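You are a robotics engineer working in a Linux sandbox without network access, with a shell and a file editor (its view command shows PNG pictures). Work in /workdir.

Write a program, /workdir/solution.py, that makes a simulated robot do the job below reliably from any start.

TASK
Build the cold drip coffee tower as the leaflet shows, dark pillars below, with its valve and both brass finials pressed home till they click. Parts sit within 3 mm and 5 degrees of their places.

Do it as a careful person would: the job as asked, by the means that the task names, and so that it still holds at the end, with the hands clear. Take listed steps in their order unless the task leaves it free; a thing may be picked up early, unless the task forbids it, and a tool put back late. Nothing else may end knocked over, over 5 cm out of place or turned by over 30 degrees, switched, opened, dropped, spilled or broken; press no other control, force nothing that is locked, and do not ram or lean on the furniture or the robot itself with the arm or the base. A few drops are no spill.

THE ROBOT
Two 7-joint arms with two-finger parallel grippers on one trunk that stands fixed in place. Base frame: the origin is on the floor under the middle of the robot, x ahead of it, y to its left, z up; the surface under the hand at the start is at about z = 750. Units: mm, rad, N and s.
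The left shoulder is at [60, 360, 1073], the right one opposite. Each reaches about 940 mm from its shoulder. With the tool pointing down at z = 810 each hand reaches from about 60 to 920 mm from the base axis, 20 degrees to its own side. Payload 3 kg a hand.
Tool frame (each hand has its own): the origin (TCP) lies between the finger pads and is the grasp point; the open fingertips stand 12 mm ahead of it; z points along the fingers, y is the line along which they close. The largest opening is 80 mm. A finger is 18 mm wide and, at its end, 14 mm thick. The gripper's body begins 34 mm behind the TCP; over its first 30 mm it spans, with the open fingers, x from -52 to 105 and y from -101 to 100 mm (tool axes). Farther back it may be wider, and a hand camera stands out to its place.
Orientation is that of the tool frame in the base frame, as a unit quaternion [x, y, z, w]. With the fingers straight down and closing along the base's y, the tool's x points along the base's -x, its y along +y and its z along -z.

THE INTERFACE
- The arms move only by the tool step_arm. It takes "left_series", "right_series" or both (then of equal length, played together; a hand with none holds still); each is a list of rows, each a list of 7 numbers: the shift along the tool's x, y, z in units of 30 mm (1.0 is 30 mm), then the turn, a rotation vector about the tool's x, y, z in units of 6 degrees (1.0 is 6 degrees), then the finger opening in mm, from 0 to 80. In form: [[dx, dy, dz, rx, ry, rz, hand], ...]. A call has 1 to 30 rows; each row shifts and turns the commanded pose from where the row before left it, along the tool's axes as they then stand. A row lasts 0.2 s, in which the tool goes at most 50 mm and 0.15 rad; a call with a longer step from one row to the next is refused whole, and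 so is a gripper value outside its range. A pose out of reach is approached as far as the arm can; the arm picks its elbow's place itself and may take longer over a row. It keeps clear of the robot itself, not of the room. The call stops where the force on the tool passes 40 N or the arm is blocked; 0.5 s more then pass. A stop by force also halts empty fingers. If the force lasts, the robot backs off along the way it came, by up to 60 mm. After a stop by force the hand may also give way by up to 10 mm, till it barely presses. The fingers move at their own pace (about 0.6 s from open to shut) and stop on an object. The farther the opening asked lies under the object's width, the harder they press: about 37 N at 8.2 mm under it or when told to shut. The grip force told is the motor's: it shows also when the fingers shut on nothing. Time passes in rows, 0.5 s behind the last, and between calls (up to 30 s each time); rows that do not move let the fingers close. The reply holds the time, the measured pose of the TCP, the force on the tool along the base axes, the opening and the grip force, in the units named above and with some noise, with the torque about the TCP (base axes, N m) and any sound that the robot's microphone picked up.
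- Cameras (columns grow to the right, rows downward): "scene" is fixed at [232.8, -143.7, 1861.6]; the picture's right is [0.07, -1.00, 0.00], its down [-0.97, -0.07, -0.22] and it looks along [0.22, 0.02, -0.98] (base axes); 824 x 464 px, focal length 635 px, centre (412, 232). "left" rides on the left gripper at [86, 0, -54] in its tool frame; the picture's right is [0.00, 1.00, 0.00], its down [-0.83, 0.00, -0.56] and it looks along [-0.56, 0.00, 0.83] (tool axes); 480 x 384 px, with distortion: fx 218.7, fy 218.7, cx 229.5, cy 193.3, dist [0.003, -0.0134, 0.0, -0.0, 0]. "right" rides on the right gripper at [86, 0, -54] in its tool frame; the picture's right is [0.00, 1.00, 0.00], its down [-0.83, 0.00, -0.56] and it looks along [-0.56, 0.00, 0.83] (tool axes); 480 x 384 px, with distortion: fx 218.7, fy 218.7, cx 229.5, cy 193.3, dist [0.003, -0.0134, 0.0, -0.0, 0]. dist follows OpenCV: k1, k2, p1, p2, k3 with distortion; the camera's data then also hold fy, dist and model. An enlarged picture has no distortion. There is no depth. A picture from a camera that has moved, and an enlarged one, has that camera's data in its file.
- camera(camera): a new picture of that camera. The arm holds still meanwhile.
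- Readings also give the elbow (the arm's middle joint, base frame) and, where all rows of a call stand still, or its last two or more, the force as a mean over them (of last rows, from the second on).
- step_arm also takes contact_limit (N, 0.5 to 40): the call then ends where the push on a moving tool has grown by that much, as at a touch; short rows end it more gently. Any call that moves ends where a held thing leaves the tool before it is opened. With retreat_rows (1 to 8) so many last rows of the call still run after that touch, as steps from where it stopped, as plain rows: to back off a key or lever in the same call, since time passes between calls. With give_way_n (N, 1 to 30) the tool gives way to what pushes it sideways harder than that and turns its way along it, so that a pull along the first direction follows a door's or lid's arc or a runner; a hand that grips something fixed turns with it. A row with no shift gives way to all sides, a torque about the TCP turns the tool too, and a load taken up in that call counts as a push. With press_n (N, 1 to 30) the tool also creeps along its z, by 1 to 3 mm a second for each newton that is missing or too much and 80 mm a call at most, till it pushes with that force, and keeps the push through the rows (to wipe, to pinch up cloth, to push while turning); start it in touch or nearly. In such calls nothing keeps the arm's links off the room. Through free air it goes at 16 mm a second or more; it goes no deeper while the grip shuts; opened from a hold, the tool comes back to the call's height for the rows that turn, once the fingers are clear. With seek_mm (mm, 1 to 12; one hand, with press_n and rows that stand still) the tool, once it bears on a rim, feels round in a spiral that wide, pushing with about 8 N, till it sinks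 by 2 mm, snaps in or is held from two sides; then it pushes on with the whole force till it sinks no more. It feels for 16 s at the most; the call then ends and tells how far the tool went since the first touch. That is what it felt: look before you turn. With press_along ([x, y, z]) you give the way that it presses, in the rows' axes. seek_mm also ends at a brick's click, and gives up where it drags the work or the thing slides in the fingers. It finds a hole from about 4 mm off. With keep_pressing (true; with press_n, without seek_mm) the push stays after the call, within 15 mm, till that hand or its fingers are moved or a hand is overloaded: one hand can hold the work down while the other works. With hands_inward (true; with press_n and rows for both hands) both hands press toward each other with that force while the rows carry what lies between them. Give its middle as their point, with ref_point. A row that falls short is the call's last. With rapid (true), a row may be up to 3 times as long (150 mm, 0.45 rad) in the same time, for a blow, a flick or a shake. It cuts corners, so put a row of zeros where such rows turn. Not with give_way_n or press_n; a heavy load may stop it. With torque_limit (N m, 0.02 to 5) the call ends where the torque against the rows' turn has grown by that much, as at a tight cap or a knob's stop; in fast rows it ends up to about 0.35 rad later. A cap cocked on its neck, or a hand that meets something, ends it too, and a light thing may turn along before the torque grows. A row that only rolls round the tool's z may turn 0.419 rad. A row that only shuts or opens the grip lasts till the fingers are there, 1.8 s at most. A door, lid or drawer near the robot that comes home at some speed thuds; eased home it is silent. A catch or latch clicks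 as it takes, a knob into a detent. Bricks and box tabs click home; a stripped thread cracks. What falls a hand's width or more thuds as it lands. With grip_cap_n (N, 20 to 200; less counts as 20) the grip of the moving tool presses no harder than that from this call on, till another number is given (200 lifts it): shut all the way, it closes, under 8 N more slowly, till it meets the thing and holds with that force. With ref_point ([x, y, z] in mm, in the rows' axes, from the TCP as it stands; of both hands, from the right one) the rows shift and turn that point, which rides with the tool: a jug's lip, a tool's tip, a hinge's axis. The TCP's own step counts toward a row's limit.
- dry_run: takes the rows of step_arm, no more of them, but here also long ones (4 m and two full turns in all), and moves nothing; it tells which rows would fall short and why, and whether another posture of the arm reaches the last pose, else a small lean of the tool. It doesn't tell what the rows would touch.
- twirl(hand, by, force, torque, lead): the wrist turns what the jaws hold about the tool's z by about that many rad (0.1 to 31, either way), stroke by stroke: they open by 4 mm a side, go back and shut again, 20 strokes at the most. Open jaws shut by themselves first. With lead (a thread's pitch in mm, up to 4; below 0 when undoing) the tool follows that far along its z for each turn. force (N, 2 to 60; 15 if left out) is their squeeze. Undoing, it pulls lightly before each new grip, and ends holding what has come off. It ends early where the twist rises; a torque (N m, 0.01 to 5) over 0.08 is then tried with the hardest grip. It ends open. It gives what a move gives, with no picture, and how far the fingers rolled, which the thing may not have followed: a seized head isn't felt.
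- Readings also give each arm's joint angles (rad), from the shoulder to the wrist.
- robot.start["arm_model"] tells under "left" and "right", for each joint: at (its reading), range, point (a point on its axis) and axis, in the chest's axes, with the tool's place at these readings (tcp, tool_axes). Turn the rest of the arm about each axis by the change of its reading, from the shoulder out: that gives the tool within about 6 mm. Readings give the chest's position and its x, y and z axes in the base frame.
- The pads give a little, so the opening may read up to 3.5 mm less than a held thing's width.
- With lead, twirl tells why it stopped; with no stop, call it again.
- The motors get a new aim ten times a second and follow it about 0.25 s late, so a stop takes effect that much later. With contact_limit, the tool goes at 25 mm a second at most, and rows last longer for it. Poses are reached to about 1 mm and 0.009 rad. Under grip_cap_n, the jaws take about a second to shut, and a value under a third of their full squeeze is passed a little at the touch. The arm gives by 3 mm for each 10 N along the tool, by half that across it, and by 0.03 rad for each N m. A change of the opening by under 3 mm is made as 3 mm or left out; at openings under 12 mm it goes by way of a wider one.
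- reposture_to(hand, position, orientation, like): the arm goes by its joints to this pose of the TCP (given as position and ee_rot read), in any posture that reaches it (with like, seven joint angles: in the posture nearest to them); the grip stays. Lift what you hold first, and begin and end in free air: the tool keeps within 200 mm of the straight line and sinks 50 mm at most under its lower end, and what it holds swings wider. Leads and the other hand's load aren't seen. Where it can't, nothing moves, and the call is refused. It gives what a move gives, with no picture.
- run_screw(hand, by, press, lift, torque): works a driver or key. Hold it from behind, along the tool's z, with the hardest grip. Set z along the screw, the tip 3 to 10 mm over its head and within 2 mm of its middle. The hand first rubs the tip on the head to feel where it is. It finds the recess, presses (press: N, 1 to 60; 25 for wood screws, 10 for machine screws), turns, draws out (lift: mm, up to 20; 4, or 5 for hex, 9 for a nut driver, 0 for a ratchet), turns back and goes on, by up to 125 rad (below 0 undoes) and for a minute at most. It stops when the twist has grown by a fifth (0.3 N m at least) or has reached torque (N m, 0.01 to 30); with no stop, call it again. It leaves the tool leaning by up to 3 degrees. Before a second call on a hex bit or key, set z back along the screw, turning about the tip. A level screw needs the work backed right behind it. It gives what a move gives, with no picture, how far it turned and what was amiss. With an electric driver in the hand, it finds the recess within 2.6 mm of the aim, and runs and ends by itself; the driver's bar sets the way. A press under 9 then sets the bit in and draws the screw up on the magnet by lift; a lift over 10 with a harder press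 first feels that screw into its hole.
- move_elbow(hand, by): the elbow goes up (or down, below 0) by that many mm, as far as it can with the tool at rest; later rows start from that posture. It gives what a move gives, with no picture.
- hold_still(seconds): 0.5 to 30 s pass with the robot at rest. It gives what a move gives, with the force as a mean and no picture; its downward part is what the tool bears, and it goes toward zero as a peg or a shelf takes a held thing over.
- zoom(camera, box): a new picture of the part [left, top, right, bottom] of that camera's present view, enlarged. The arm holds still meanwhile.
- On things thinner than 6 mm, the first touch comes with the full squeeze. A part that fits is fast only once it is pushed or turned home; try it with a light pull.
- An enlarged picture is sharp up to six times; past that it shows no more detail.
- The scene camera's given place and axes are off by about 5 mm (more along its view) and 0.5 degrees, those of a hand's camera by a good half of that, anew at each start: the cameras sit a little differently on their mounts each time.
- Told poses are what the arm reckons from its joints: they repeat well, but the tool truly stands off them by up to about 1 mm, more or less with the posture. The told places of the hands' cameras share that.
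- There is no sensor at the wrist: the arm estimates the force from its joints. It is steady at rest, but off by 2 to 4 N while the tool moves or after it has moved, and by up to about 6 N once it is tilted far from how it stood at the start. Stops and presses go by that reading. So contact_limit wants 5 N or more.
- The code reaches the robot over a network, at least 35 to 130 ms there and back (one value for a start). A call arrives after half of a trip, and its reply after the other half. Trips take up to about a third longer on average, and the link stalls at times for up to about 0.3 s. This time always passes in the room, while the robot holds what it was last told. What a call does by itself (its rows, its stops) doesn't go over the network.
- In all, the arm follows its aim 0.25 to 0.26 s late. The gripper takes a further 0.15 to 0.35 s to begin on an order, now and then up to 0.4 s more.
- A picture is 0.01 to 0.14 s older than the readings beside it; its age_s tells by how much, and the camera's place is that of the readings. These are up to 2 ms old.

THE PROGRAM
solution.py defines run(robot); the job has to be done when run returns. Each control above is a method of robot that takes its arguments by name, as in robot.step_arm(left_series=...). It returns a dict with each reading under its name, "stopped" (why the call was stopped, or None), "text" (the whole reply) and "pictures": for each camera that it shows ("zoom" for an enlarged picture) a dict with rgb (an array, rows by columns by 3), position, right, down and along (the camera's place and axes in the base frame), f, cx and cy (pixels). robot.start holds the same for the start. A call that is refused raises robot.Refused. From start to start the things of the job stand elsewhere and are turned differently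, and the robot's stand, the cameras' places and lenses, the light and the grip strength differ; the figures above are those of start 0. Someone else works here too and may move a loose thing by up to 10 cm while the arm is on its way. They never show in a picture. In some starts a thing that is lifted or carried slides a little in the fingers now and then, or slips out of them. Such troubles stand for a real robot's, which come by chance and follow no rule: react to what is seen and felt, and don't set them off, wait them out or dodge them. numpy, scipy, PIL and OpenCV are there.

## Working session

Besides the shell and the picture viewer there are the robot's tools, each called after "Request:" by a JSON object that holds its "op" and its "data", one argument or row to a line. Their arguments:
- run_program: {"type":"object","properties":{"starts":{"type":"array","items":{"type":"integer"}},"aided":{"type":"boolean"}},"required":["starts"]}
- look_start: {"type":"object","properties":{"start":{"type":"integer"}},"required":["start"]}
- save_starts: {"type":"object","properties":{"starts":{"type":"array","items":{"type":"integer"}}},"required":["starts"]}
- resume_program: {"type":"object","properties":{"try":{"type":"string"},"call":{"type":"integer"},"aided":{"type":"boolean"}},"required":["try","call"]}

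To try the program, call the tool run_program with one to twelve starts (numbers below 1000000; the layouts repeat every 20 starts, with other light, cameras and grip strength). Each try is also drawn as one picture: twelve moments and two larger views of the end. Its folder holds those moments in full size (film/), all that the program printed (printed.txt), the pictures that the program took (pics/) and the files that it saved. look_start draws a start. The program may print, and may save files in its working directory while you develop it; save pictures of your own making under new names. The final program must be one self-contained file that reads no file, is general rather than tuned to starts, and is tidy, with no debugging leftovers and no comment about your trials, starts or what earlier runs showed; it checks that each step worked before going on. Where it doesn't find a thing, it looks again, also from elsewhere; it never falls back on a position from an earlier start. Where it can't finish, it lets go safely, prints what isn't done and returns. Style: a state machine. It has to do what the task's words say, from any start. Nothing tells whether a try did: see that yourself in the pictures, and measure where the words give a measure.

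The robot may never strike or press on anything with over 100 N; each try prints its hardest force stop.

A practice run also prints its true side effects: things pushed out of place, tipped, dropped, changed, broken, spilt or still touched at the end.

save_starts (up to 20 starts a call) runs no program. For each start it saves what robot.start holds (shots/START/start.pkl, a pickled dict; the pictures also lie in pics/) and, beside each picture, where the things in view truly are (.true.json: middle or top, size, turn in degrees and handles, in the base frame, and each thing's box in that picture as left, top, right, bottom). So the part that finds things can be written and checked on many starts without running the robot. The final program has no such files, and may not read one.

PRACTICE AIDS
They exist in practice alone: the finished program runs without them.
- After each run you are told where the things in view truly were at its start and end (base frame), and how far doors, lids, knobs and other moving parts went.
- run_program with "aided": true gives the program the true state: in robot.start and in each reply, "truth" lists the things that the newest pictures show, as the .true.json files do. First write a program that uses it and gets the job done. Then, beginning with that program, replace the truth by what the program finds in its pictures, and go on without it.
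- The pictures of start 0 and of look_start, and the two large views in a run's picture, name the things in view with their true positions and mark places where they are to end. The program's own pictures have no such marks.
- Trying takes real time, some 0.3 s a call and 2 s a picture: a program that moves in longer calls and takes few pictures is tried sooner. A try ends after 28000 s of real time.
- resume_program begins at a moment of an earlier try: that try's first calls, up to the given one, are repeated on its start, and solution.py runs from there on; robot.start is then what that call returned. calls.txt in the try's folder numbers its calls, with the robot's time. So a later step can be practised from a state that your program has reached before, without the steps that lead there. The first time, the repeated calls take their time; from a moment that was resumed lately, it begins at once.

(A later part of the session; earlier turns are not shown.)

```bash
cd /workdir; cat p_geo.py p_kit.py p_steps.py
```

```text
from enum import Enum, auto
from itertools import product
from typing import NamedTuple

import cv2
import numpy as np
from scipy.spatial.transform import Rotation

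UP = np.array([0.0, 0.0, 1.0])


# --------------------------------------------------------------------------
# Frames
# --------------------------------------------------------------------------

def frame(place=(0, 0, 0), turn=(0, 0, 0)):
    """A 4x4 frame from a place and a rotation vector or matrix."""
    result = np.eye(4)
    turn = np.asarray(turn, float)
    result[:3, :3] = turn if turn.ndim == 2 else Rotation.from_rotvec(turn).as_matrix()
    result[:3, 3] = place
    return result


def inverse(pose):
    return frame(-pose[:3, :3].T @ pose[:3, 3], pose[:3, :3].T)


def carry(pose, points):
    return np.asarray(points, float) @ pose[:3, :3].T + pose[:3, 3]


def shifted(pose, by):
    return frame(by) @ pose


def turn_of(pose):
    return Rotation.from_matrix(pose[:3, :3]).as_rotvec()


def yaw_of(pose):
    return np.arctan2(pose[1, 0], pose[0, 0])


def tilt_of(pose):
    return np.degrees(np.arccos(np.clip(pose[2, 2], -1, 1)))


def unit(vectors):
    return vectors / np.maximum(np.linalg.norm(vectors, axis=-1, keepdims=True), 1e-9)


def yaws(*degrees):
    """Turns about the vertical, as rotation vectors."""
    return np.radians(degrees)[:, None] * UP


def wrapped(angle, period=2 * np.pi):
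    return (angle + period / 2) % period - period / 2


# --------------------------------------------------------------------------
# Solids: each tells its outline as seen from an eye, and what it hides
# --------------------------------------------------------------------------

def circle(radius, z, step, at=(0, 0)):
    count = int(np.clip(2 * np.pi * radius / step, 12, 120))
    angles = (np.arange(count) + 0.5) * 2 * np.pi / count
    out = np.stack([np.cos(angles), np.sin(angles), 0 * angles], 1)
    return out * radius + [at[0], at[1], z], np.cross(UP, out), out


def line(start, end, step):
    start, end = np.asarray(start, float), np.asarray(end, float)
    count = max(1, int(np.linalg.norm(end - start) / step))
    along = (np.arange(count)[:, None] + 0.5) / count
    return start + along * (end - start), np.tile(unit(end - start), (count, 1))


class Turned:
    """A turned solid. Its profile runs from the axis at the bottom outward and round to the top."""

    def __init__(self, stuff, profile, at=(0, 0)):
        self.stuff = stuff
        self.profile = np.array(profile, float)
        self.at = np.array([at[0], at[1], 0.0])
        self.run = np.diff(self.profile, axis=0)
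        self.normals = unit(self.run[:, ::-1] * [1, -1])

    def outline(self, eye, step):
        """Yields points, tangents, the outward normals, and a weight."""
        eye = eye - self.at
        for k in range(1, len(self.profile) - 1):
            radius, z = self.profile[k]
            before, after = self.normals[k - 1], self.normals[k]
            convex = before[0] * after[1] - before[1] * after[0] > 0
            points, tangents, out = circle(radius, z, step)
            facing = [np.sum((out * n[0] + UP * n[1]) * (eye - points), 1) > 0 for n in (before, after)]
            normals = unit(out * (before + after)[0] + UP * (before + after)[1])
            if convex:
                rim = facing[0] ^ facing[1]
                yield points[rim] + self.at, tangents[rim], normals[rim], 1.0
            if before @ after < 0.75 and convex:
                crease = facing[0] & facing[1]
                yield points[crease] + self.at, tangents[crease], normals[crease], 0.4
        reach, bearing = np.hypot(eye[0], eye[1]), np.arctan2(eye[1], eye[0])
        for low, high, normal in zip(self.profile, self.profile[1:], self.normals):
            if normal[0] < 0.3 or np.linalg.norm(high - low) < 2:
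                continue
            cosine = (normal @ low - normal[1] * eye[2]) / max(normal[0] * reach, 1e-6)
            if abs(cosine) < 1:
                for angle in bearing + np.arccos(cosine) * np.array([-1, 1]):
                    out = np.array([np.cos(angle), np.sin(angle), 0])
                    points, tangents = line(out * low[0] + UP * low[1], out * high[0] + UP * high[1], step)
                    yield points + self.at, tangents, np.tile(out * normal[0] + UP * normal[1], (len(points), 1)), 1.0

    def hides(self, points, eye):
        start, way = points - self.at, eye - points
        hidden = np.zeros(len(points), bool)
        flat_way, flat_start = np.sum(way[:, :2] ** 2, 1), np.sum(start[:, :2] ** 2, 1)
        mixed = np.sum(way[:, :2] * start[:, :2], 1)
        with np.errstate(all="ignore"):
            for (r0, z0), (r1, z1) in zip(self.profile, self.profile[1:]):
                if z0 == z1:
                    t = (z0 - start[:, 2]) / way[:, 2]
                    radius = np.sqrt(flat_start + 2 * mixed * t + flat_way * t * t)
                    hidden |= (t > 0) & (t < 1) & ((radius - r0) * (radius - r1) <= 0)
                    continue
                slope = (r1 - r0) / (z1 - z0)
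                here, rate = r0 + slope * (start[:, 2] - z0), slope * way[:, 2]
                a, b, c = flat_way - rate ** 2, mixed - here * rate, flat_start - here ** 2
                for sign in (-1, 1):
                    t = (-b + sign * np.sqrt(b * b - a * c)) / a
                    z = start[:, 2] + t * way[:, 2]
                    hidden |= (t > 0) & (t < 1) & ((z - z0) * (z - z1) <= 0)
        return hidden

    def skin(self, step):
        """Yields points of the surface with their normals."""
        for low, high, normal in zip(self.profile, self.profile[1:], self.normals):
            if np.linalg.norm(high - low) > 2:
                for radius, z in line(low, high, step)[0]:
                    points, _, out = circle(radius, z, step)
                    yield points + self.at, out * normal[0] + UP * normal[1]


class Board:
    """A block with upright round holes, given as (x, radius)."""

    def __init__(self, stuff, low, high, holes=()):
        self.stuff, self.holes = stuff, holes
        self.low, self.high = np.array(low, float), np.array(high, float)

    def outline(self, eye, step):
        ends = np.array([self.low, self.high])
        for axis in range(3):
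            one, two = (axis + 1) % 3, (axis + 2) % 3
            for i, j in ((0, 0), (0, 1), (1, 0), (1, 1)):
                edge, normal = ends.copy(), np.zeros(3)
                edge[:, one], edge[:, two] = ends[i, one], ends[j, two]
                normal[one], normal[two] = 2 * i - 1, 2 * j - 1
                faces = int(np.sum(normal * (eye - edge[0]) > 0))
                if faces:
                    points, tangents = line(*edge, 2 * step)
                    yield points, tangents, np.tile(unit(normal), (len(points), 1)), 1.0 if faces == 1 else 0.4
        for x, radius in self.holes:
            for z, side in ((self.low[2], -1), (self.high[2], 1)):
                points, tangents, out = circle(radius, z, step, (x, 0))
                yield points, tangents, unit(UP * side - out), 1.0

    def hides(self, points, eye):
        way = eye - points
        way[np.abs(way) < 1e-9] = 1e-9
        cuts = np.stack([(self.low - points) / way, (self.high - points) / way])
        enter, leave = np.maximum(cuts.min(0).max(1), 0), np.minimum(cuts.max(0).min(1), 1)
        hidden = enter < leave
        for x, radius in self.holes:
            inside = [np.linalg.norm((points + way * t[:, None])[:, :2] - [x, 0], axis=1) < radius
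                      for t in (enter, leave)]
            hidden &= ~(inside[0] & inside[1])
        return hidden

    def skin(self, step):
        x, y = np.meshgrid(*(np.arange(self.low[k] + 3, self.high[k] - 2, 2 * step) for k in (0, 1)))
        solid = np.ones(x.shape, bool)
        for at, radius in self.holes:
            solid &= np.hypot(x - at, y) > radius + 2
        for z, side in ((self.low[2], -1), (self.high[2], 1)):
            points = np.stack([x[solid], y[solid], np.full(solid.sum(), z)], 1)
            yield points, np.tile(UP * side, (len(points), 1))


class Bands:
    """The painted bands of a clear glass, given as (radius, lower edge, upper edge)."""

    def __init__(self, stuff, bands):
        self.stuff, self.bands = stuff, bands

    def outline(self, eye, step):
        for radius, low, high in self.bands:
            for z, side in ((low, -1), (high, 1)):
                points, tangents, out = circle(radius, z, 1.5 * step)
                broad = np.abs(np.sum(out * unit(eye - points), 1)) > 0.15
                yield points[broad], tangents[broad], np.tile(UP * side, (broad.sum(), 1)), 1.0

    def hides(self, points, eye):
        return np.zeros(len(points), bool)

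    def skin(self, step):
        for radius, low, high in self.bands:
            if high - low > 2:
                points, _, out = circle(radius, (low + high) / 2, step)
                yield points, out


class Shape:
    """A part, made of solids, with its origin in the middle of its underside. Clear glass shows no outline."""

    def __init__(self, *solids):
        self.solids = [solid for solid in solids if solid.stuff != "glass"]
        self.bulk = np.concatenate([points for solid in solids for points, _ in solid.skin(4)])
        self.middle = UP * self.bulk[:, 2].mean()

    def on_side(self):
        """The pose in which the shape lies on its side, with its middle over the origin and its top toward x."""
        poses = [frame(turn=(0, tilt, 0)) @ frame(-self.middle) for tilt in np.radians(np.arange(80, 101))]
        pose = max(poses, key=lambda pose: carry(pose, self.bulk)[:, 2].min())
        return shifted(pose, -UP * carry(pose, self.bulk)[:, 2].min())

    def turned(self, pose, turns):
        """The pose turned about the shape's middle by each of these rotation vectors."""
        middle = carry(pose, self.middle)
        return [frame(middle, turn) @ frame(-middle) @ pose for turn in turns]

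    def hides(self, pose, points, eye):
        back = inverse(pose)
        points, eye = carry(back, points), carry(back, eye)
        return np.any([solid.hides(points, eye) for solid in self.solids], 0)

    def outline(self, pose, eye, step, others=()):
        """The visible edges: points, tangents, outward normals, weights and stuffs."""
        own_eye = carry(inverse(pose), eye)
        pieces = [(*piece, solid.stuff) for solid in self.solids for piece in solid.outline(own_eye, step)]
        points, tangents, normals = (np.concatenate([p[k] for p in pieces]) @ pose[:3, :3].T for k in range(3))
        points += pose[:3, 3]
        weights, stuffs = (np.concatenate([np.full(len(p[0]), p[k]) for p in pieces]) for k in (3, 4))
        seen = np.ones(len(points), bool)
        for shape, place in ((self, pose), *others):
            seen &= ~shape.hides(place, points + 0.15 * normals, eye)
        return points[seen], tangents[seen], normals[seen], weights[seen], stuffs[seen]

    def face(self, pose, eye):
        """The points on the surface of the main solid that the eye sees."""
        pieces = list(self.solids[0].skin(2))
        points = carry(pose, np.concatenate([p[0] for p in pieces]))
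        normals = np.concatenate([p[1] for p in pieces]) @ pose[:3, :3].T
        facing = np.sum(normals * unit(eye - points), 1) > 0.3
        return points[facing & ~self.hides(pose, points + 0.3 * normals, eye)]


# --------------------------------------------------------------------------
# The kit (mm)
# --------------------------------------------------------------------------

PEG_X = 62.0

# How each stuff stands out from a grey ground, as logarithms: brightness, red over green, green over blue.
COLOURS = {
    "wood": ((-1.4, 0.1, 0.0), (-0.25, 0.45, 0.4)),
    "pale": ((-0.5, -0.02, 0.13), (0.15, 0.25, 0.45)),
    "brass": ((-1.0, 0.05, 0.5), (0.1, 0.45, 1.5)),
    "white": ((-0.2, -0.06, -0.06), (0.5, 0.06, 0.08)),
    "steel": ((-0.75, -0.06, -0.06), (0.2, 0.06, 0.08)),
    "black": ((-1.8, -0.08, -0.08), (-0.85, 0.08, 0.08)),
    "blue": ((-1.0, -0.3, -0.35), (-0.2, -0.03, -0.05)),
    "paint": ((-1.2, 0.0, 0.0), (-0.15, 0.35, 0.25)),
}


def peg(low, high, x=0.0):
    return Turned("brass", [(3.9, low), (3.9, high - 1.15), (2.75, high), (0, high)], (x, 0))


def pillar(stuff, length):
    return Shape(Turned(stuff, [(0, 0), (11, 0), (11, 9), (9.5, 12), (9.5, length - 12), (11, length - 9),
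                                (11, length), (0, length)]), peg(length, length + 24))


FOOT = Shape(Board("wood", (-87.7, -55.7, 3), (87.7, 55.7, 15)),
             Turned("brass", [(33, 15), (33, 22), (31, 22), (29.5, 20.3), (29.5, 15)]),
             peg(15, 32, -PEG_X), peg(15, 32, PEG_X))
DECK = Shape(Board("wood", (-76, -28.5, 0), (76, 28.5, 10), [(-PEG_X, 4.4), (0, 21.5), (PEG_X, 4.4)]))
DARK = pillar("wood", 92)
PALE = pillar("pale", 72)
CARAFE = Shape(Bands("paint", [(29.1, 14.2, 15.8), (29.1, 26.2, 27.8), (29.1, 38.2, 39.8), (23.1, 60.3, 63.3)]),
               Turned("glass", [(29, 0), (29, 48), (23, 56), (23, 64)]))
CYLINDER = Shape(Bands("paint", [(21.1, 3, 6), (25.1, 14.4, 17.6), (21.1, 52.1, 55.1)]),
                 Turned("glass", [(21, 0), (21, 14), (25, 14), (25, 18), (21, 18), (21, 56)]))
TANK = Shape(Bands("blue", [(31.1, 30.2, 31.8), (31.1, 40.2, 41.8), (31.1, 50.2, 51.8), (31.1, 58.2, 61.3)]),
             Turned("brass", [(0, 3), (7.9, 3), (7.9, 18), (6, 18), (3.8, 15.5), (3.8, 4), (0, 4)]),
             Turned("glass", [(21, 0), (21, 14), (31, 14), (31, 62)]))
CATCHER = Shape(Turned("black", [(4.7, 0), (19, 0), (19, 7), (25, 7), (25, 16), (22, 16), (4.7, 2), (4.7, 0)]))
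FILTER = Shape(Turned("steel", [(0, 0), (18, 0), (18, 40), (21, 40), (21, 49), (16.6, 49), (16.6, 2), (0, 2)]))
SPREADER = Shape(Turned("white", [(0, 0), (15.5, 0), (15.5, 7), (21, 7), (21, 16), (18, 16), (18, 7),
                                  (14.1, 7), (14.1, 2), (0, 2)]))
FINIAL = Shape(Turned("brass", [(0, 0), (10, 0), (10, 3), (8.3, 5.5), (10.5, 10.5), (10.5, 20), (9, 22.6),
                                (4.2, 27), (0, 27)]))
VALVE = Shape(Turned("brass", [(0, 0), (3.45, 0), (3.45, 66), (6.9, 66), (7.85, 67), (7.85, 85), (6.85, 86), (0, 86)]))
COVER = Shape(Turned("wood", [(8.6, 0), (27, 0), (27, 7), (31, 7), (31, 10), (14, 13), (14, 23), (8.6, 23), (8.6, 0)]))


class Kind(NamedTuple):
    """A sort of part, and how the fingers take it: at what height, over what width, how far off its middle.

    rest is how high over the table it waits."""
    name: str
    shape: Shape
    hold: float
    width: float
    aside: float = 0.0
    rest: float = 4.0


class Step(NamedTuple):
    """A step of the leaflet: where the part sits over the foot, how far it goes in, and which steps guide it."""
    kind: Kind
    x: float
    z: float
    depth: float
    guides: tuple = ()
    clicks: bool = False


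foot = Kind("foot", FOOT, 0, 0, rest=0)
carafe = Kind("carafe", CARAFE, 32.5, 58)
catcher = Kind("drip catcher", CATCHER, 20.5, 50)
dark = Kind("dark pillar", DARK, 90, 22)
deck = Kind("deck", DECK, 13, 56.3, aside=47.9, rest=11)
cylinder = Kind("brew cylinder", CYLINDER, 44, 42)
sieve = Kind("coffee filter", FILTER, 53.5, 42)
spreader = Kind("drip spreader", SPREADER, 20.5, 42)
pale = Kind("pale pillar", PALE, 70, 22)
finial = Kind("finial", FINIAL, 21, 21)
tank = Kind("water tank", TANK, 52, 62)
valve = Kind("valve", VALVE, 79, 15.7)
cover = Kind("tank cover", COVER, 26, 28)
BOARDS = foot, deck
TALL = carafe, dark, cylinder, sieve, pale, finial, tank, valve

STEPS = (
    Step(foot, 0, 0, 0),
    Step(carafe, 0, 15.7, 7),
    Step(catcher, 0, 72.7, 7, (1,)),
    Step(dark, PEG_X, 15.7, 17),
    Step(dark, -PEG_X, 15.7, 17),
    Step(deck, 0, 108, 24, (3, 4)),
    Step(cylinder, 0, 104, 14),
    Step(sieve, 0, 120, 40, (6,)),
    Step(spreader, 0, 162, 7, (7,)),
    Step(pale, PEG_X, 118, 14, (3,)),
    Step(pale, -PEG_X, 118, 14, (4,)),
    Step(deck, 0, 190.5, 24, (9, 10)),
    Step(finial, PEG_X, 200.5, 14, (9,), clicks=True),
    Step(finial, -PEG_X, 200.5, 14, (10,), clicks=True),
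    Step(tank, 0, 186.5, 14),
    Step(valve, 0, 189.8, 14.7, (14,), clicks=True),
    Step(cover, 0, 241.2, 35, (14, 15)),
)


class Part:
    """A part of the kit, with its pose as last seen."""

    def __init__(self, kind, pose):
        self.kind, self.shape, self.pose = kind, kind.shape, pose

    @property
    def place(self):
        return self.pose[:3, 3]

    @property
    def middle(self):
        return carry(self.pose, self.shape.middle)

    @property
    def lies(self):
        return tilt_of(self.pose) > 45

    @property
    def bulk(self):
        return carry(self.pose, self.shape.bulk)

    def clashes(self, other):
        """Whether one of the two stands within the other, seen from above."""
        gaps = [np.linalg.norm(a.bulk[:, :2] - b.middle[:2], axis=1).min() for a, b in ((self, other), (other, self))]
        return min(gaps) < 6 or np.linalg.norm((self.middle - other.middle)[:2]) < 20

    def hides(self, other, eye):
        return self.shape.hides(self.pose, other.middle[None], eye)[0]
```

```bash
cd /workdir; cat p_vis.py p_arm.py
```

```text
# --------------------------------------------------------------------------
# Seeing: the outlines of the kit's shapes are matched to the edges in pictures
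# --------------------------------------------------------------------------

class View:
    """A picture with the frame of the camera that took it."""

    def __init__(self, picture, mount):
        left, _, right = np.linalg.svd(np.stack([picture[k] for k in ("right", "down", "along")], 1))
        self.told = frame(picture["position"], left @ right)
        self.remount(mount)
        self.f = picture["f"]
        self.centre = np.array([picture["cx"], picture["cy"]]) - 0.5
        self.rgb = cv2.GaussianBlur(picture["rgb"].astype(np.float32), (0, 0), 0.8)
        self.size = np.array(self.rgb.shape[1::-1])
        red, green, blue = np.moveaxis(self.rgb, 2, 0)
        self.tones = np.dstack([red + green + blue + 45, 3.5 * (green - blue), 3.5 * (red - green)])

    def remount(self, mount):
        self.pose = self.told @ mount
        self.eye = self.pose[:3, 3]

    def local(self, points):
        return (points - self.eye) @ self.pose[:3, :3]

    def project(self, points):
        local = self.local(points)
        return local[..., :2] / np.maximum(local[..., 2:], 1) * self.f + self.centre

    def shows(self, pixels, margin=3):
        return np.all((pixels >= margin) & (pixels <= self.size - 1 - margin), -1)

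    def grain(self, point):
        """The width of a pixel at this point."""
        return max(self.local(point)[2], 20) / self.f

    def colour(self, points):
        """The typical colour at these points, as logarithms: brightness, red over green, green over blue."""
        pixels = self.project(points)
        columns, rows = pixels[self.shows(pixels)].round().astype(int).T
        if len(rows) < 5:
            return np.full(3, np.nan)
        red, green, blue = np.log(np.median(self.rgb[rows, columns], 0) + 8)
        return np.array([green, red - green, green - blue])

    def across(self, points, tangents):
        """Where edges lie in the picture, and the directions square to them."""
        pixels = self.project(points)
        return pixels, unit(self.project(points + 0.1 * tangents) - pixels)[:, ::-1] * [1, -1]

    def find_edges(self, points, tangents, reach):
        """For each model edge: how far off (mm) the picture's edge is, its strength, and the way it lies."""
        pixels, normals = self.across(points, tangents)
        local = self.local(points)
        ways = np.column_stack([normals, -np.sum(normals * local[:, :2], 1) / local[:, 2]]) @ self.pose[:3, :3].T
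        grain = local[:, 2] / self.f
        span = int(np.clip(reach / np.median(grain), 2, 40)) + 3
        steps = np.arange(-span, span + 1)
        lines = pixels[:, None] + steps[:, None] * normals[:, None]
        along = 1.5 * normals[:, None, ::-1] * [1, -1]
        tones = sum(cv2.remap(self.tones, (lines + k * along).astype(np.float32), None, cv2.INTER_LINEAR,
                              borderMode=cv2.BORDER_REPLICATE) for k in (-1, 0, 1)) / 3
        slope = np.linalg.norm(tones[:, 2:] - tones[:, :-2], axis=2)
        before, here, after = slope[:, :-2], slope[:, 1:-1], slope[:, 2:]
        contrast = here / tones[:, 2:-2, 0]
        near = np.exp(-0.5 * (steps[2:-2] / (0.7 * (span - 2))) ** 2)
        merit = np.where((here >= before) & (here > after), np.sqrt(contrast) * near, 0)
        best = np.arange(len(points)), merit.argmax(1)
        bend = np.minimum(before[best] - 2 * here[best] + after[best], -1e-9)
        offset = steps[2:-2][best[1]] + np.clip(0.5 * (before[best] - after[best]) / bend, -0.5, 0.5)
        strength = np.where(merit[best] > 0, contrast[best], 0)
        return offset * grain, np.clip((strength - 0.02) / 0.06, 0, 1), ways


def stitch(tiles):
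    """One picture from three by three enlarged ones."""
    f = tiles[4]["f"]
    size = np.array(tiles[4]["rgb"].shape[1::-1])
    centre = np.array([tiles[4]["cx"], tiles[4]["cy"]]) + size
    canvas = np.zeros((3 * size[1], 3 * size[0], 3), np.uint8)
    for tile in tiles:
        scale = f / tile["f"]
        shift = centre - 0.5 - scale * (np.array([tile["cx"], tile["cy"]]) - 0.5)
        warp = np.column_stack([scale * np.eye(2), shift])
        covered = cv2.warpAffine(np.ones(size[::-1], np.uint8), warp, canvas.shape[1::-1], flags=cv2.INTER_NEAREST)
        warped = cv2.warpAffine(tile["rgb"], warp, canvas.shape[1::-1], borderMode=cv2.BORDER_REPLICATE)
        canvas[covered > 0] = warped[covered > 0]
    return {**tiles[4], "rgb": canvas, "cx": centre[0], "cy": centre[1]}


def edge_matches(view, shape, pose, reach, others=()):
    """Points of the outline, the ways square to it, the offsets to the picture's edges, weights, and the fit."""
    grain = view.grain(pose[:3, 3])
    points, tangents, _, weights, _ = shape.outline(pose, view.eye, max(0.8, 5 * grain), others)
    shown = view.shows(view.project(points), 5)
    if shown.sum() < 12:
        return np.zeros((0, 3)), np.zeros((0, 3)), np.zeros(0), np.zeros(0), 0.0
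    points, tangents, weights = points[shown], tangents[shown], weights[shown]
    offsets, strength, ways = view.find_edges(points, tangents, reach)
    close = strength / (1 + (offsets / (0.25 + grain)) ** 4)
    trust = weights * strength / (1 + (offsets / (0.35 * reach + 0.5 * grain)) ** 2)
    return points, ways, offsets, trust, float(np.average(close, weights=weights))


def settle(views, shape, pose, slack, others=(), reaches=(2.5, 1.5, 1.0, 0.6, 0.6), prior=None, axes=np.eye(3)):
    """Moves a shape till its outline lies on the pictures' edges; returns its pose and how well it fits (0..1).

    slack tells how far it may be from the prior pose: three shifts (mm) and three turns (rad) along the axes."""
    prior = pose if prior is None else prior
    both = np.kron(np.eye(2), axes)
    stiffness = both @ np.diag(1 / np.maximum(slack, 1e-4) ** 2) @ both.T
    fit = 0.0
    for reach in reaches:
        strayed = np.r_[pose[:3, 3] - prior[:3, 3], turn_of(pose @ inverse(prior))]
        matrix, pull, fits = stiffness.copy(), -stiffness @ strayed, []
        for view in views:
            points, ways, offsets, trust, fit = edge_matches(view, shape, pose, reach, others)
            rows = np.hstack([ways, np.cross(points - pose[:3, 3], ways)])
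            matrix += 4 * rows.T @ (rows * trust[:, None])
            pull += 4 * rows.T @ (trust * offsets)
            fits.append(fit)
        step, fit = np.linalg.solve(matrix, pull), float(np.mean(fits))
        pose = frame(pose[:3, 3] + step[:3], frame(turn=step[3:])[:3, :3] @ pose[:3, :3])
    return pose, fit


def edge_maps(view, blur):
    """How clearly an edge of each of eight directions passes by each pixel."""
    tones = cv2.GaussianBlur(view.tones, (0, 0), 0.7)
    dx, dy = (cv2.Sobel(tones, cv2.CV_32F, k, 1 - k) / (4 * tones[..., :1]) for k in (1, 0))
    xx, xy, yy = np.sum(dx * dx, 2), np.sum(dx * dy, 2), np.sum(dy * dy, 2)
    power = np.sqrt(xx + yy)
    angle = 0.5 * np.arctan2(2 * xy, xx - yy)
    clear = np.clip((power - 0.02) / 0.08, 0, 1) * (power / (cv2.dilate(power, np.ones((3, 3))) + 1e-6)) ** 4
    size = 2 * int(round(blur)) + 1
    spread = cv2.getStructuringElement(cv2.MORPH_ELLIPSE, (size, size))
    maps = []
    for k in range(8):
        aligned = clear * np.cos(angle - k * np.pi / 8) ** 8
        maps.append(cv2.GaussianBlur(cv2.dilate(aligned.astype(np.float32), spread), (0, 0), 0.3 + 0.5 * blur))
    maps = np.array(maps)
    return maps - 0.7 * cv2.GaussianBlur(maps.mean(0), (0, 0), 3 + 2 * blur)


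def sweep(view, maps, shape, pose, shifts, others=(), most=160):
    """How well the shape's outline meets edges when it is moved by each of the shifts."""
    step = max(2.0, 4 * view.grain(pose[:3, 3]))
    points, tangents, _, weights, _ = shape.outline(pose, view.eye, step, others)
    if len(points) < 8:
        return np.zeros(len(shifts))
    keep = np.linspace(0, len(points) - 1, min(most, len(points))).astype(int)
    points, weights = points[keep], weights[keep]
    normals = view.across(points, tangents[keep])[1]
    bins = np.round(np.arctan2(normals[:, 1], normals[:, 0]) * 8 / np.pi).astype(int) % 8
    pixels = view.project(points + shifts[:, None])
    shown = view.shows(pixels)
    columns, rows = np.moveaxis(np.clip(pixels + 0.5, 0, view.size - 1).astype(int), 2, 0)
    return (maps[bins, rows, columns] * shown) @ weights / np.maximum(shown @ weights, 0.7 * weights.sum())


def grid(reach, step, axes=np.eye(3)[:2]):
    """Shifts within a square, along two axes."""
    ticks = np.arange(-np.floor(reach / step), np.floor(reach / step) + 1) * step
    return np.stack(np.meshgrid(ticks, ticks), -1).reshape(-1, 2) @ axes


def locate(view, shape, poses, shifts, step, others=()):
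    """The pose, among these poses moved by these shifts, whose outline meets the most edges."""
    maps = edge_maps(view, 0.6 * step / view.grain(poses[0][:3, 3]))
    scores = np.array([sweep(view, maps, shape, pose, shifts, others) for pose in poses])
    which, shift = np.unravel_index(scores.argmax(), scores.shape)
    return shifted(poses[which], shifts[shift])


def match(view, shape, poses, reach, slack, others=()):
    """Finds a shape that is within reach of one of the poses, at that height; returns its pose and its fit."""
    step = max(0.7, reach / 25, view.grain(poses[0][:3, 3]))
    return settle([view], shape, locate(view, shape, poses, grid(reach, step), step, others), slack, others)


def match_deep(view, shape, poses, slack, others=()):
    """As match, for a shape that may also be nearer to the camera or farther from it."""
    nearer = unit(view.eye - poses[0][:3, 3])
    return max((match(view, shape, [shifted(pose, nearer * depth) for pose in poses], 16, slack, others)
                for depth in range(-16, 17, 4)), key=lambda found: found[1])


def calibrate(views, shape, seen, level):
    """Finds how the camera truly sits on its mount, from where its views show a shape that stands on the table.

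    Returns the shape's true pose, the mount, and how well the worst view fits them."""
    pose, mount = frame((*seen[0][:2, 3], level), UP * yaw_of(seen[0])), np.eye(4)
    stiffness = 1 / np.array([50, 50, 0.5, 0.003, 0.003, 1, 4, 4, 6, 0.01, 0.01, 0.01]) ** 2
    for reach in (1.0, 1.5, 1.0, 0.6, 0.6):
        strayed = np.r_[0, 0, pose[2, 3] - level, np.cross(UP, pose[:3, 2])[:2], 0, mount[:3, 3], turn_of(mount)]
        matrix, pull, fits = np.diag(stiffness), -stiffness * strayed, []
        for view, start in zip(views, seen):
            points, ways, offsets, trust, fit = edge_matches(view, shape, start, reach)
            offsets = offsets + np.sum(ways * (points - carry(pose @ inverse(start), points)), 1)
            own = ways @ view.pose[:3, :3]
            rows = np.hstack([ways, np.cross(points - pose[:3, 3], ways), -own, -np.cross(view.local(points), own)])
            matrix += rows.T @ (rows * trust[:, None])
            pull += rows.T @ (trust * offsets)
            fits.append(fit)
        step = np.linalg.solve(matrix, pull)
        pose = frame(pose[:3, 3] + step[:3], frame(turn=step[3:6])[:3, :3] @ pose[:3, :3])
        mount = mount @ frame(step[6:9], step[9:])
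        for view in views:
            view.remount(mount)
        seen = [settle([view], shape, pose, [1, 1, 1, 0.002, 0.002, 0.002])[0] for view in views]
    return pose, mount, min(fits)


def likeness(view, shape, pose):
    """How well the colour at this pose suits the shape (0..1)."""
    bulk, middle = carry(pose, shape.bulk), carry(pose, shape.middle)
    ground = circle(np.linalg.norm((bulk - middle)[:, :2], axis=1).max() + 10, bulk[:, 2].min(), 3, middle)[0]
    colour = view.colour(shape.face(pose, view.eye)) - view.colour(ground)
    off = (colour - np.clip(colour, *COLOURS[shape.solids[0].stuff])) / [0.3, 0.15, 0.2]
    return float(np.nan_to_num(1 / (1 + off @ off)))


def scan(view, shape, stances, cells, cell, maps):
    """The likeliest poses of a shape that rests in one of the stances in one of the square cells, with their merits."""
    shifts, peaks = grid(cell / 2, cell / 32), []
    for place in cells:
        poses = [shifted(stance, place) for stance in stances]
        scores = np.array([sweep(view, maps, shape, pose, shifts, most=100) for pose in poses])
        for _ in range(2):
            which, shift = np.unravel_index(scores.argmax(), scores.shape)
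            peaks.append((scores[which, shift], shifted(poses[which], shifts[shift])))
            scores[:, np.linalg.norm(shifts - shifts[shift], axis=1) < 25] = 0
    tried = []
    for _, pose in sorted(peaks, key=lambda peak: -peak[0]):
        if len(tried) < 10 and all(np.linalg.norm(pose[:3, 3] - place) > 12 for place in tried):
            tried.append(pose[:3, 3])
            found, fit = settle([view], shape, pose, [9, 9, 4, 0, 0, 0.1], reaches=(4, 2.5, 1.5, 1.0, 1.0))
            sight = carry(found, shape.middle) - view.eye
            yield fit * likeness(view, shape, found), shifted(found, sight * (pose - found)[2, 3] / sight[2])


# --------------------------------------------------------------------------
# The arms
# --------------------------------------------------------------------------

WRIST_BACK, WRIST_SIDE = 207.0, 88.0
NEAREST_WRIST, FARTHEST_WRIST = 234.0, 715.0
FARTHEST_ACROSS, OTHER_ARM_LEVEL = 310.0, 960.0
FINGERTIP, PALM = 12.0, -34.0
GIVE = 0.55  # mm that the commanded pose runs ahead for each newton of a press

# The gripper's body, box, camera and wrist, as blocks in the tool frame, and their outermost corners.
BODY = np.array([((-21, -102, -150), (21, 102, PALM)), ((-52, -18, -85), (-20, 18, -38)),
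                 ((20, -14, -100), (105, 14, -35)), ((-46, -46, -250), (46, 46, -100))])
BODY_CORNERS = np.array([(0, -102, PALM), (0, 102, PALM), (-52, 0, -38), (105, 0, -35), (-46, 0, -150)])
FINGER_CORNERS = np.array([(-9, 0, FINGERTIP), (9, 0, FINGERTIP)])


class Halted(Exception):
    """A move through free air was stopped."""


def attitude(yaw, lean=0.0):
    """The tool's axes with the fingers down, turned about the vertical and with the wrist leaning that way."""
    return Rotation.from_euler("ZY", [yaw, np.pi + lean]).as_matrix()


def heading(tool):
    return np.arctan2(-tool[0, 1], tool[1, 1])


def finger_blocks(opening):
    blocks = []
    for side in (-1, 1):
        for half, inner, outer, back, front in ((9, 0, 14, -5, FINGERTIP), (10, 9, 21, -12, -5), (11, 9, 27, PALM, -12)):
            low, high = sorted(side * (opening / 2 + np.array([inner, outer])))
            blocks.append(((-half, low, back), (half, high, front)))
    return np.array(blocks, float)


def lowest(tool, corners):
    return carry(tool, corners)[:, 2].min()


def raised(tool, level, load=0.0):
    """The pose, raised till the gripper and a load that hangs so far under the grasp point are over the level."""
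    bottom = min(lowest(tool, BODY_CORNERS), lowest(tool, FINGER_CORNERS), tool[2, 3] - load)
    return shifted(tool, UP * max(0, level - bottom))


def clearance(tool, blocks, points):
    """How near blocks of the gripper come to the points on their way straight down to this pose."""
    points = points[np.linalg.norm(points[:, :2] - tool[:2, 3], axis=1) < 240]
    swept = np.concatenate([points - UP * rise for rise in range(0, 240, 20)])
    local = carry(inverse(tool), swept[swept[:, 2] > tool[2, 3] - 80])
    gaps = [np.maximum(np.maximum(low - local, local - high), 0) for low, high in blocks]
    return np.sqrt(min(np.sum(gap * gap, 1).min(initial=1e4) for gap in gaps))


class Hand:
    """One arm, with its gripper and its camera."""

    def __init__(self, robot, side):
        self.robot, self.side = robot, side
        self.sign = 1 if side == "left" else -1
        self.shoulder = np.add(robot.start["chest position"], robot.start["arm_model"][side]["point"][0])
        self.clicked = False
        self.note(robot.start)
        self.aim, self.opening = self.pose, 80.0
        self.lens = robot.start["pictures"][side]
        self.size = np.array(self.lens["rgb"].shape[1::-1])
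        self.mount = np.eye(4)
        self.camera = inverse(self.pose) @ View(self.lens, self.mount).told

    def note(self, reply):
        self.pose = frame(reply[self.side + "_position"], Rotation.from_quat(reply[self.side + "_ee_rot"]).as_matrix())
        self.force = np.array(reply[self.side + "_force"])
        self.width = reply[self.side + "_width"]
        sounds = " ".join(line for line in reply["text"].splitlines() if line.startswith("heard"))
        self.clicked = self.clicked or "snap" in sounds or "click" in sounds

    def bearing(self, tool):
        way = tool[:3, 3] - self.shoulder
        return np.arctan2(way[1], way[0])

    def twist(self, tool):
        """How far the last joint is turned from the middle of its range."""
        return wrapped(heading(tool) - self.bearing(tool) + self.sign * np.pi / 4)

    def reaches(self, tool):
        """Whether the arm gets to this pose in its plain posture, and clear of the other arm at its rest."""
        flange = tool[:3, 3] - WRIST_BACK * tool[:3, 2]
        toward = self.shoulder - flange
        wrist = flange + WRIST_SIDE * unit(toward - (toward @ tool[:3, 2]) * tool[:3, 2])
        across = max(-self.sign * tool[1, 3], -self.sign * flange[1]) + np.clip(tool[2, 3] - OTHER_ARM_LEVEL, 0, 100)
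        return (NEAREST_WRIST < np.linalg.norm(wrist - self.shoulder) < FARTHEST_WRIST
                and abs(self.twist(tool)) < 2.5 and across < FARTHEST_ACROSS)

    def between(self, start, end, pace):
        """Poses on the straight line to the end; the wrist turns the way that stays within its range."""
        spin = self.twist(end) - self.twist(start) + self.bearing(end) - self.bearing(start)
        rest = turn_of(frame(turn=-UP * spin) @ end @ inverse(start))
        way = end[:3, 3] - start[:3, 3]
        count = int(np.ceil(max(np.linalg.norm(way) / pace, (abs(spin) + np.linalg.norm(rest)) / 0.12, 1)))
        for share in np.arange(1, count + 1) / count:
            turn = frame(turn=UP * spin * share) @ frame(turn=rest * share) @ start
            yield frame(start[:3, 3] + way * share, turn[:3, :3])

    def serves(self, tool, above):
        """Whether the arm reaches all the way between a pose and one above it."""
        return all(self.reaches(pose) for pose in np.linspace(tool, above, 5))

    def row(self, step=np.eye(4)):
        return [*map(float, np.r_[step[:3, 3] / 30, np.degrees(turn_of(step)) / 6, self.opening])]

    def send(self, rows, **options):
        reply = self.robot.step_arm(**{self.side + "_series": rows}, **options)
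        self.note(reply)
        return reply["stopped"]

    def go(self, *targets, pace=40.0, **options):
        """Moves through the targets by so many mm a row; returns why it was stopped, or None."""
        path = [self.aim]
        for target in targets:
            if len(path) == 1 or not np.allclose(path[-1], target):
                path += self.between(path[-1], target, pace)
        for first in range(0, len(path) - 1, 30):
            leg = path[first:first + 31]
            stopped = self.send([self.row(inverse(a) @ b) for a, b in zip(leg, leg[1:])], **options)
            strayed = inverse(leg[-1]) @ self.pose
            if stopped or np.linalg.norm(strayed[:3, 3]) > 9 or np.linalg.norm(turn_of(strayed)) > 0.06:
                log('   STRAYED', strayed[:3, 3], turn_of(strayed), self.force, self.pose[:3, 3]) if not stopped else 0  #DEV
                self.aim = self.pose
                return stopped or "the arm fell short"
        self.aim = path[-1] @ frame(0.3 * strayed[:3, 3], 0.3 * turn_of(strayed)) if pace > 20 else path[-1]
        return None

    def move(self, *targets, **options):
        """A move that should meet nothing."""
        stopped = self.go(*targets, **options)
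        if stopped:
            raise Halted(stopped)

    def travel(self, target, level, load=0.0):
        """Rises over a level, crosses, and comes down to the target."""
        corners = [raised(pose, level, load) for pose in (self.aim, target)]
        way = inverse(self.aim) @ target
        direct = np.linalg.norm((target - self.aim)[:2, 3]) < 10 and np.linalg.norm(turn_of(way)) < 0.2
        self.move(*([] if direct else corners), target, pace=35)

    def descend(self, target, level, load=0.0):
        """As travel, but comes down slowly and stops at a touch."""
        self.travel(raised(target, level, load), level, load)
        self.move(target, pace=10, contact_limit=12)

    def settle_aim(self):
        """Takes the measured place as the commanded one; right whenever the tool is free of load."""
        self.aim = frame(self.pose[:3, 3], self.aim[:3, :3])

    def grip(self, opening):
        self.opening = float(np.clip(opening, 0, 80))
        self.send([self.row()])

    def press(self, force):
        """Presses straight down, and takes the load off again."""
        down = -UP @ self.pose[:3, :3]
        if not self.send([self.row()] * 10, press_n=force, press_along=[float(v) for v in down]):
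            self.send([self.row(frame(-down * GIVE * max(self.force[2], 0) / 3))] * 3)
        self.aim = self.pose

    def fingers(self):
        """The fingers as a shape with its pose, for what they hide."""
        return Shape(*(Board("finger", *block) for block in finger_blocks(self.width))), self.pose

    def zoom(self, corner, size):
        box = [int(round(edge)) for edge in (*corner, *(corner + size))]
        return self.robot.zoom(camera=self.side, box=box)["pictures"]["zoom"]

    def view_of(self, picture):
        view = View(picture, self.mount)
        self.pose = view.told @ inverse(self.camera)
        return view

    def look(self, points, margin):
        """An enlarged picture of the points, with so many mm round them."""
        local = carry(inverse(self.pose @ self.camera @ self.mount), points)
        depth = np.maximum(local[:, 2:], 30)
        pixels = local[:, :2] / depth * self.lens["f"] + [self.lens["cx"], self.lens["cy"]]
        border = margin * self.lens["f"] / depth
        low, high = np.clip((pixels - border).min(0), 0, self.size), np.clip((pixels + border).max(0), 0, self.size)
        size = self.size * max(1 / 6, *((high - low) / self.size))
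        return self.view_of(self.zoom(np.clip((low + high - size) / 2, 0, self.size - size), size))

    def panorama(self):
        """The whole view, three times enlarged, put together from nine pictures."""
        tiles = [self.zoom(self.size * [column, row] / 3, self.size / 3) for row in range(3) for column in range(3)]
        return self.view_of(stitch(tiles))
```

```bash
cd /workdir; sed -n 1,340p p_job.py
```

```text
# --------------------------------------------------------------------------
# The job
# --------------------------------------------------------------------------

TABLE = 750.0
WORKPLACES = np.array([(500.0, 270.0, TABLE), (500.0, -270.0, TABLE)])
STATIONS = (170, 0, 1090), (170, 35, 1090), (170, -35, 1090), (80, 0, 1110)  # mm back, degrees round, height
CALIBRATION_VIEWS = (0, 0, 270), (-60, 0, 190), (-60, 20, 190), (0, 20, 190), (50, 0, 190), (0, -15, 210)
SPARE_PLACES = (-150, 0, 0), (-175, 50, 0), (-175, -50, 0)  # on the bare table, from the foot
HEADINGS = np.radians([0, -30, 30, -60, 60, -90, 90, -120, 120])
TILTS = np.vstack([np.zeros(3), circle(0.09, 0, 1)[0]])

# How far a pose may be from the expected one: three shifts (mm) and three turns (rad).
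STANDING = np.array([9, 9, 0.7, 0.003, 0.003, 0.1])
LEVEL = np.array([9, 9, 9, 0.02, 0.02, 0.1])
ANYHOW = np.array([9, 9, 5, 0.08, 0.08, 0.1])
GUIDED = np.array([2, 2, 0.1, 0.003, 0.003, 0.001])
HELD = np.array([0.5, 0.3, 0.7, 0.01, 0.03, 0.01])
SLID = np.array([3, 0.3, 5, 0.1, 0.2, 0.03])
SEATED = np.array([1.5, 1.5, 2, 0.03, 0.03, 0.02])
GOOD_FIT, LIKELY, SURE = 0.55, 0.6, 0.7
MOST_SETBACKS, MOST_CARRIES = 9, 2


class State(Enum):
    SURVEY = auto()
    CALIBRATE = auto()
    PLAN = auto()
    INSPECT = auto()
    APPROACH = auto()
    GRASP = auto()
    CARRY = auto()
    SIGHT = auto()
    INSERT = auto()
    PRESS = auto()
    RELEASE = auto()
    TAMP = auto()
    CHECK = auto()
    RECOVER = auto()
    SET_DOWN = auto()
    GIVE_UP = auto()
    FINISH = auto()
    DONE = auto()


# Where the job goes on when a move of a state is stopped, unless that is RECOVER.
AFTER_HALT = {State.RELEASE: State.RELEASE, State.TAMP: State.CHECK, State.CHECK: State.CHECK}


class Plan(NamedTuple):
    """How a part is moved: its pose in the tool frame, and the tool's pose at the end of the move.

    rest is the part's pose there if that is on the table, and None if it is in its seat."""
    cost: float
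    hand: Hand
    opening: float
    grip: np.ndarray
    end: np.ndarray
    rest: np.ndarray = None


def crowding(gap):
    """The cost of passing so near to something."""
    return 0.6 * max(0, 12 - gap) + 30 * (gap < 3)


def cheapest(plans):
    return min(filter(None, plans), key=lambda plan: plan.cost, default=None)


class Job:
    """The state machine. Each state is the method of that name, and returns the next state."""

    def __init__(self, robot):
        self.robot = robot
        self.hands = Hand(robot, "left"), Hand(robot, "right")
        self.hand = self.hands[0]
        self.loose, self.built = [], []
        self.part = self.chosen = self.grip = self.seat = self.home = None
        self.lead = np.array([600.0, 0.0, TABLE])
        self.calibrated = False
        self.setbacks, self.carries, self.failed, self.missed = 0, 0, [], []

    def run(self):
        state = State.SURVEY
        while state is not State.DONE:
            try:
                state = getattr(self, state.name.lower())()
            except (Halted, self.robot.Refused) as trouble:
                ending = {State.GIVE_UP: State.FINISH, State.FINISH: State.DONE}.get(state)
                state = ending or self.setback(f"a move was stopped ({trouble})", AFTER_HALT.get(state, State.RECOVER))

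    def setback(self, what, then):
        print(f"Step {len(self.built) + 1}: {what}.")
        log('SETBACK', what)  #DEV
        self.setbacks += 1
        return then if self.setbacks <= MOST_SETBACKS else State.GIVE_UP

    @property
    def step(self):
        return STEPS[len(self.built)]

    @property
    def board(self):
        """The uppermost board of the tower."""
        return [part for part in self.built if part.kind in BOARDS][-1]

    def others(self, part):
        """The things that may hide this part."""
        near = [(p.shape, p.pose) for p in self.loose + self.built
                if p is not part and np.linalg.norm((p.middle - part.middle)[:2]) < 130]
        if self.grip is not None and part is not self.part:
            near.append((self.part.shape, self.hand.pose @ self.grip))
        return near + [self.hand.fingers()]

    def level(self):
        """The height over which things pass clear of the parts on the table."""
        return max([TABLE + 120] + [part.bulk[:, 2].max() for part in self.loose + self.built]) + 20

    def nominal(self, step):
        """Where a step's part belongs, reckoned from the uppermost board."""
        return self.board.pose @ frame((step.x, 0, step.z - STEPS[self.built.index(self.board)].z))

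    def holding(self):
        return self.grip is not None and abs(self.hand.width - self.part.kind.width + 1.5) < 4

    def park(self, hand):
        rest = frame((410, hand.sign * 470, 1150), attitude(0))
        if np.linalg.norm(hand.pose[:3, 3] - rest[:3, 3]) > 20:
            hand.travel(rest, self.level())

    def use(self, hand):
        """Gets the other hand out of this one's way."""
        for other in self.hands:
            if other is not hand:
                self.hand = other
                self.park(other)
        self.hand = hand

    # Finding the parts

    def stations(self):
        """Rounds of places to look from, each with its hand, the spot that it looks at and how far round it."""
        spots = [] if self.lead is None else [[(self.lead, 160)]]
        spots.append([(spot, 330) for spot in WORKPLACES])
        for back, yaw, height in STATIONS:
            for together in spots:
                yield [self.station(spot, back, np.radians(yaw), height) + (spot, reach) for spot, reach in together]

    def station(self, spot, back, yaw, height):
        tool = frame((max(250, spot[0] - back * np.cos(yaw)), spot[1] - back * np.sin(yaw), height), attitude(yaw))
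        return self.hands[int(tool[1, 3] < 0)], tool

    def stances(self, kind):
        """Sets of the poses in which a part may rest over the origin; one that was missed may have fallen over."""
        yield [frame(UP * kind.rest, turn) for turn in (yaws(*range(0, 180, 5)) if kind in BOARDS else yaws(0))]
        if kind in TALL and any(part.kind is kind for part in self.missed):
            lying = kind.shape.on_side()
            yield [frame(UP * kind.rest, turn) @ lying for turn in yaws(*range(0, 360, 6))]

    def sightings(self, view, kinds, spot, reach):
        """What may be parts of these kinds round a spot, each with its merit."""
        grain = view.grain(spot)
        maps = {cell: edge_maps(view, cell / 50 / grain) for cell in (80, 160)}
        for kind in kinds:
            cell = 160 if kind in BOARDS else 80
            cells = [place for place in grid(reach, cell) + spot if 210 < place[0] < 850]
            for stances in self.stances(kind):
                for merit, pose in scan(view, kind.shape, stances, cells, cell, maps[cell]):
                    part = Part(kind, pose)
                    doubts = sum(np.allclose(part.pose, missed.pose, atol=10) for missed in self.missed[1:])
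                    if not any(known.hides(part, view.eye) for known in self.loose + self.built):
                        yield merit - 0.1 * doubts, part

    def sort_out(self, sightings, wanted, least):
        """The best sightings that don't stand in one another's place, no more of a kind than are wanted."""
        found, wanted = [], list(wanted)
        for merit, part in sorted(sightings, key=lambda sighting: -sighting[0]):
            if merit > least and part.kind in wanted and not any(map(part.clashes, found + self.loose + self.built)):
                found.append(part)
                wanted.remove(part.kind)
                log('  found', part.kind.name, merit, part.place)  #DEV
        return found

    # Planning a move

    def hover_height(self):
        """How far over its seat a part is held while the camera sights the seat."""
        return self.step.depth + (40 if self.step.kind in (deck, cover) else 30)

    def over_seat(self, seat, grip, aim, height):
        """The tool's pose that holds the part so far over its seat, heading as near to the aim as the part allows."""
        tool = shifted(seat, UP * height) @ inverse(grip)
        spin = wrapped(aim - heading(tool))
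        if self.step.kind is deck:
            spin = np.pi * round(spin / np.pi)
        return shifted(seat, UP * height) @ frame(turn=UP * spin) @ inverse(grip)

    def grasps(self, part):
        """The ways to take a part that stands: a cost, and the tool's pose."""
        kind = part.kind
        if kind is deck:
            spots = [((end * kind.aside, 0, kind.hold), side * np.pi / 2) for end in (-1, 1) for side in (-1, 1)]
        else:
            spots = [(UP * kind.hold, yaw - yaw_of(part.pose)) for yaw in np.radians(np.arange(-90, 91, 15))]
        for place, yaw in spots:
            for lean in np.radians([0, 10, 15, 20, 25, -10]):
                dip = max(0, 9 * abs(np.sin(lean)) - FINGERTIP * (1 - np.cos(lean)))
                tool = part.pose @ frame(place + UP * dip, attitude(yaw, lean))
                outward = np.linalg.norm(tool[:3, 3] - self.built[0].place) / 100
                yield abs(heading(tool)) + 12 * abs(lean) + outward, tool

    def side_grasp(self, part, yaw, lean):
        """The tool's pose that takes a lying part across, clear of the ground and with room under the palm."""
        axis, bulk = part.pose[:3, 2], part.bulk
        tool = frame(part.place + axis * part.kind.hold, attitude(np.arctan2(axis[1], axis[0]) + yaw, lean))
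        tool = tool @ frame(UP * min(0, carry(inverse(tool), bulk)[:, 2].min() - PALM - 3))
        return shifted(tool, UP * max(0, bulk[:, 2].min() + 2 - lowest(tool, FINGER_CORNERS)))

    def hazard(self, tool, near, leeway):
        """The cost of the gripper's body being near to parts, to the table, or to what stands behind the kit."""
        behind = carry(tool, BODY_CORNERS)[:, 0].max() - self.built[0].place[0] - leeway
        return crowding(min(clearance(tool, BODY, near), lowest(tool, BODY_CORNERS) - TABLE - 2)) + max(0, behind) / 10

    def choose(self, part, grasps, ends):
        """The best plan for moving a part by one of the grasps to one of the tool poses that ends gives, or None."""
        near = np.concatenate([p.bulk[::2] for p in self.loose + self.built if p is not self.part])
        level, best = self.level(), None
        for cost, tool in sorted(grasps, key=lambda grasp: grasp[0]):
            if best and cost > best.cost:
                break
            grip = inverse(tool) @ part.pose
            hands = [hand for hand in self.hands if hand.serves(tool, raised(tool, level, part.kind.hold))]
            if not hands:
                continue
            tight, opening = min((extra + crowding(clearance(tool, finger_blocks(opening), near)), opening)
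                                 for extra, opening in ((0, min(80, part.kind.width + 20)), (1.5, part.kind.width + 9)))
            cost += tight + self.hazard(tool, near, 20)
            for hand, end in product(hands, ends(grip)):
                total = cost + max(0, np.linalg.norm(tool[:3, 3] - hand.shoulder) - 500) / 100 + 0.3 * abs(heading(end))
                total += 3 * sum(p.hand is hand and np.allclose(p.grip[:3, :3], grip[:3, :3], atol=0.1) for p in self.failed)
                above = raised(shifted(end, UP * self.hover_height()), level, part.kind.hold)
                if (not best or total < best.cost) and hand.serves(end, above):
                    best = cheapest([best, Plan(total + self.hazard(end, near, 70), hand, opening, grip, end)])
        return best

    def plan_to(self, part, seat):
        """The best plan for bringing a part upright to a seat; one that lies is taken with the wrist leaning."""
        leaning = ((0, self.side_grasp(part, 0, lean)) for lean in np.radians([32, 38, 44, 50, 56]))
        return self.choose(part, leaning if part.lies else self.grasps(part),
                           lambda grip: [self.over_seat(seat, grip, aim, 0) for aim in HEADINGS])

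    def spare_places(self):
        places = self.built[0].place + SPARE_PLACES
        return [place for place in places
                if all(np.linalg.norm((p.middle - place)[:2]) > 90 for p in self.loose if p is not self.part)]

    def plan_righting(self, part):
        """The best plan for a lying part. Those that click go to their seat; the others are first stood up."""
        if self.step.clicks:
            return self.plan_to(part, self.nominal(self.step))
        plan = cheapest(self.plan_to(part, frame(place)) for place in self.spare_places())
        return plan and plan._replace(rest=plan.end @ plan.grip)

    def plan_turning(self, part):
        """The best plan for laying a lying part down elsewhere and turned, with the cost of righting it there."""
        grasps = [(3 * abs(lean), self.side_grasp(part, yaw, lean))
                  for yaw in (0, np.pi) for lean in np.radians([0, 15, 30, -10])]
        plans = []
        for place, pose in product(self.spare_places(), part.shape.turned(part.pose, yaws(*range(30, 360, 30)))):
            rest = shifted(pose, place - [*part.middle[:2], part.bulk[:, 2].min()])
            then = self.plan_righting(Part(part.kind, rest))
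            first = then and self.choose(part, grasps, lambda grip: [rest @ inverse(grip)])
            plans.append(first and first._replace(cost=first.cost + then.cost + 2, rest=rest))
        return cheapest(plans)

    def plan_for(self, part):
        if not part.lies:
            return self.plan_to(part, self.nominal(self.step))
        plan = self.plan_righting(part)
        return plan if plan and plan.cost < 5 else cheapest([plan, self.plan_turning(part)])

    # Looking at the work

    def lose(self, part, what):
        """Forgets where a part was, so that it is looked for again."""
        self.lead, self.grip = np.array([*part.middle[:2], TABLE]), None
        self.missed.append(part)
        self.loose = [p for p in self.loose if p is not part]
        self.hand.go(shifted(self.hand.aim, UP * 30), pace=8, contact_limit=10)
        self.hand.opening = 80.0
        return self.setback(what, State.SURVEY)

    def miss(self):
        self.failed.append(self.chosen)
        return self.lose(self.part, f"the {self.part.kind.name} is not where it was")

    def sight_loose(self, part):
        """Sees how a loose part rests; returns the view, or None if the part isn't there."""
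        shape, others = part.shape, self.others(part)
        view = self.hand.look(part.bulk, 20)
        turns = yaws(-6, -3, 0, 3, 6, 174, 177, 180, 183, 186) if part.lies else yaws(-3, 0, 3)
        pose, fit = match(view, shape, shape.turned(part.pose, turns), 20, STANDING, others)
        first = fit  #DEV
        if fit < 0.75:
            anyhow, better = match_deep(view, shape, shape.turned(pose, TILTS), ANYHOW, others)
            if better > max(fit + 0.1, LIKELY):
                pose, fit = anyhow, better
        log('hover' if part is self.part else ' near ' + part.kind.name, fit, carry(pose, shape.middle) - part.middle, first, tilt_of(pose)); show(view, shape, pose, others)  #DEV
        if fit < GOOD_FIT:
            return None
        part.pose = pose
        return view

    def sight_held(self):
        """Sees how the part sits in the fingers; tells whether it was seen."""
        hand, part = self.hand, self.part
        part.pose, axes, fingers = hand.pose @ self.grip, hand.pose[:3, :3], [hand.fingers()]
        view = hand.look(part.bulk, 10)
        pose, fit = settle([view], part.shape, part.pose, HELD, fingers, axes=axes)
        if fit < 0.72:
            for turn in np.radians(np.arange(-16, 17, 4)):
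                start = hand.pose @ frame(turn=(0, turn, 0)) @ self.grip
                start = locate(view, part.shape, [start], grid(8, 0.7, axes.T[::2]) + 4 * axes[:, 2], 0.7, fingers)
                slid, better = settle([view], part.shape, start, SLID, fingers, axes=axes, prior=part.pose)
                if better > fit + 0.05:
                    pose, fit = slid, better
        log('held', fit, (pose[:3, 3] - part.place) @ axes, np.degrees(turn_of(pose @ inverse(part.pose))) @ axes, hand.width); show(view, part.shape, pose, fingers)  #DEV
        if fit > GOOD_FIT:
            part.pose, self.grip = pose, inverse(hand.pose) @ pose
        return fit > GOOD_FIT

    def sight_tower(self):
        """Sees where the tower stands now; returns how far it had moved, or None if it isn't seen."""
        board, hand = self.board, self.hand
        others = self.others(board)
        view = hand.look(board.bulk, 8)
        pose, fit = match(view, board.shape, [board.pose], 6, STANDING, others)
```

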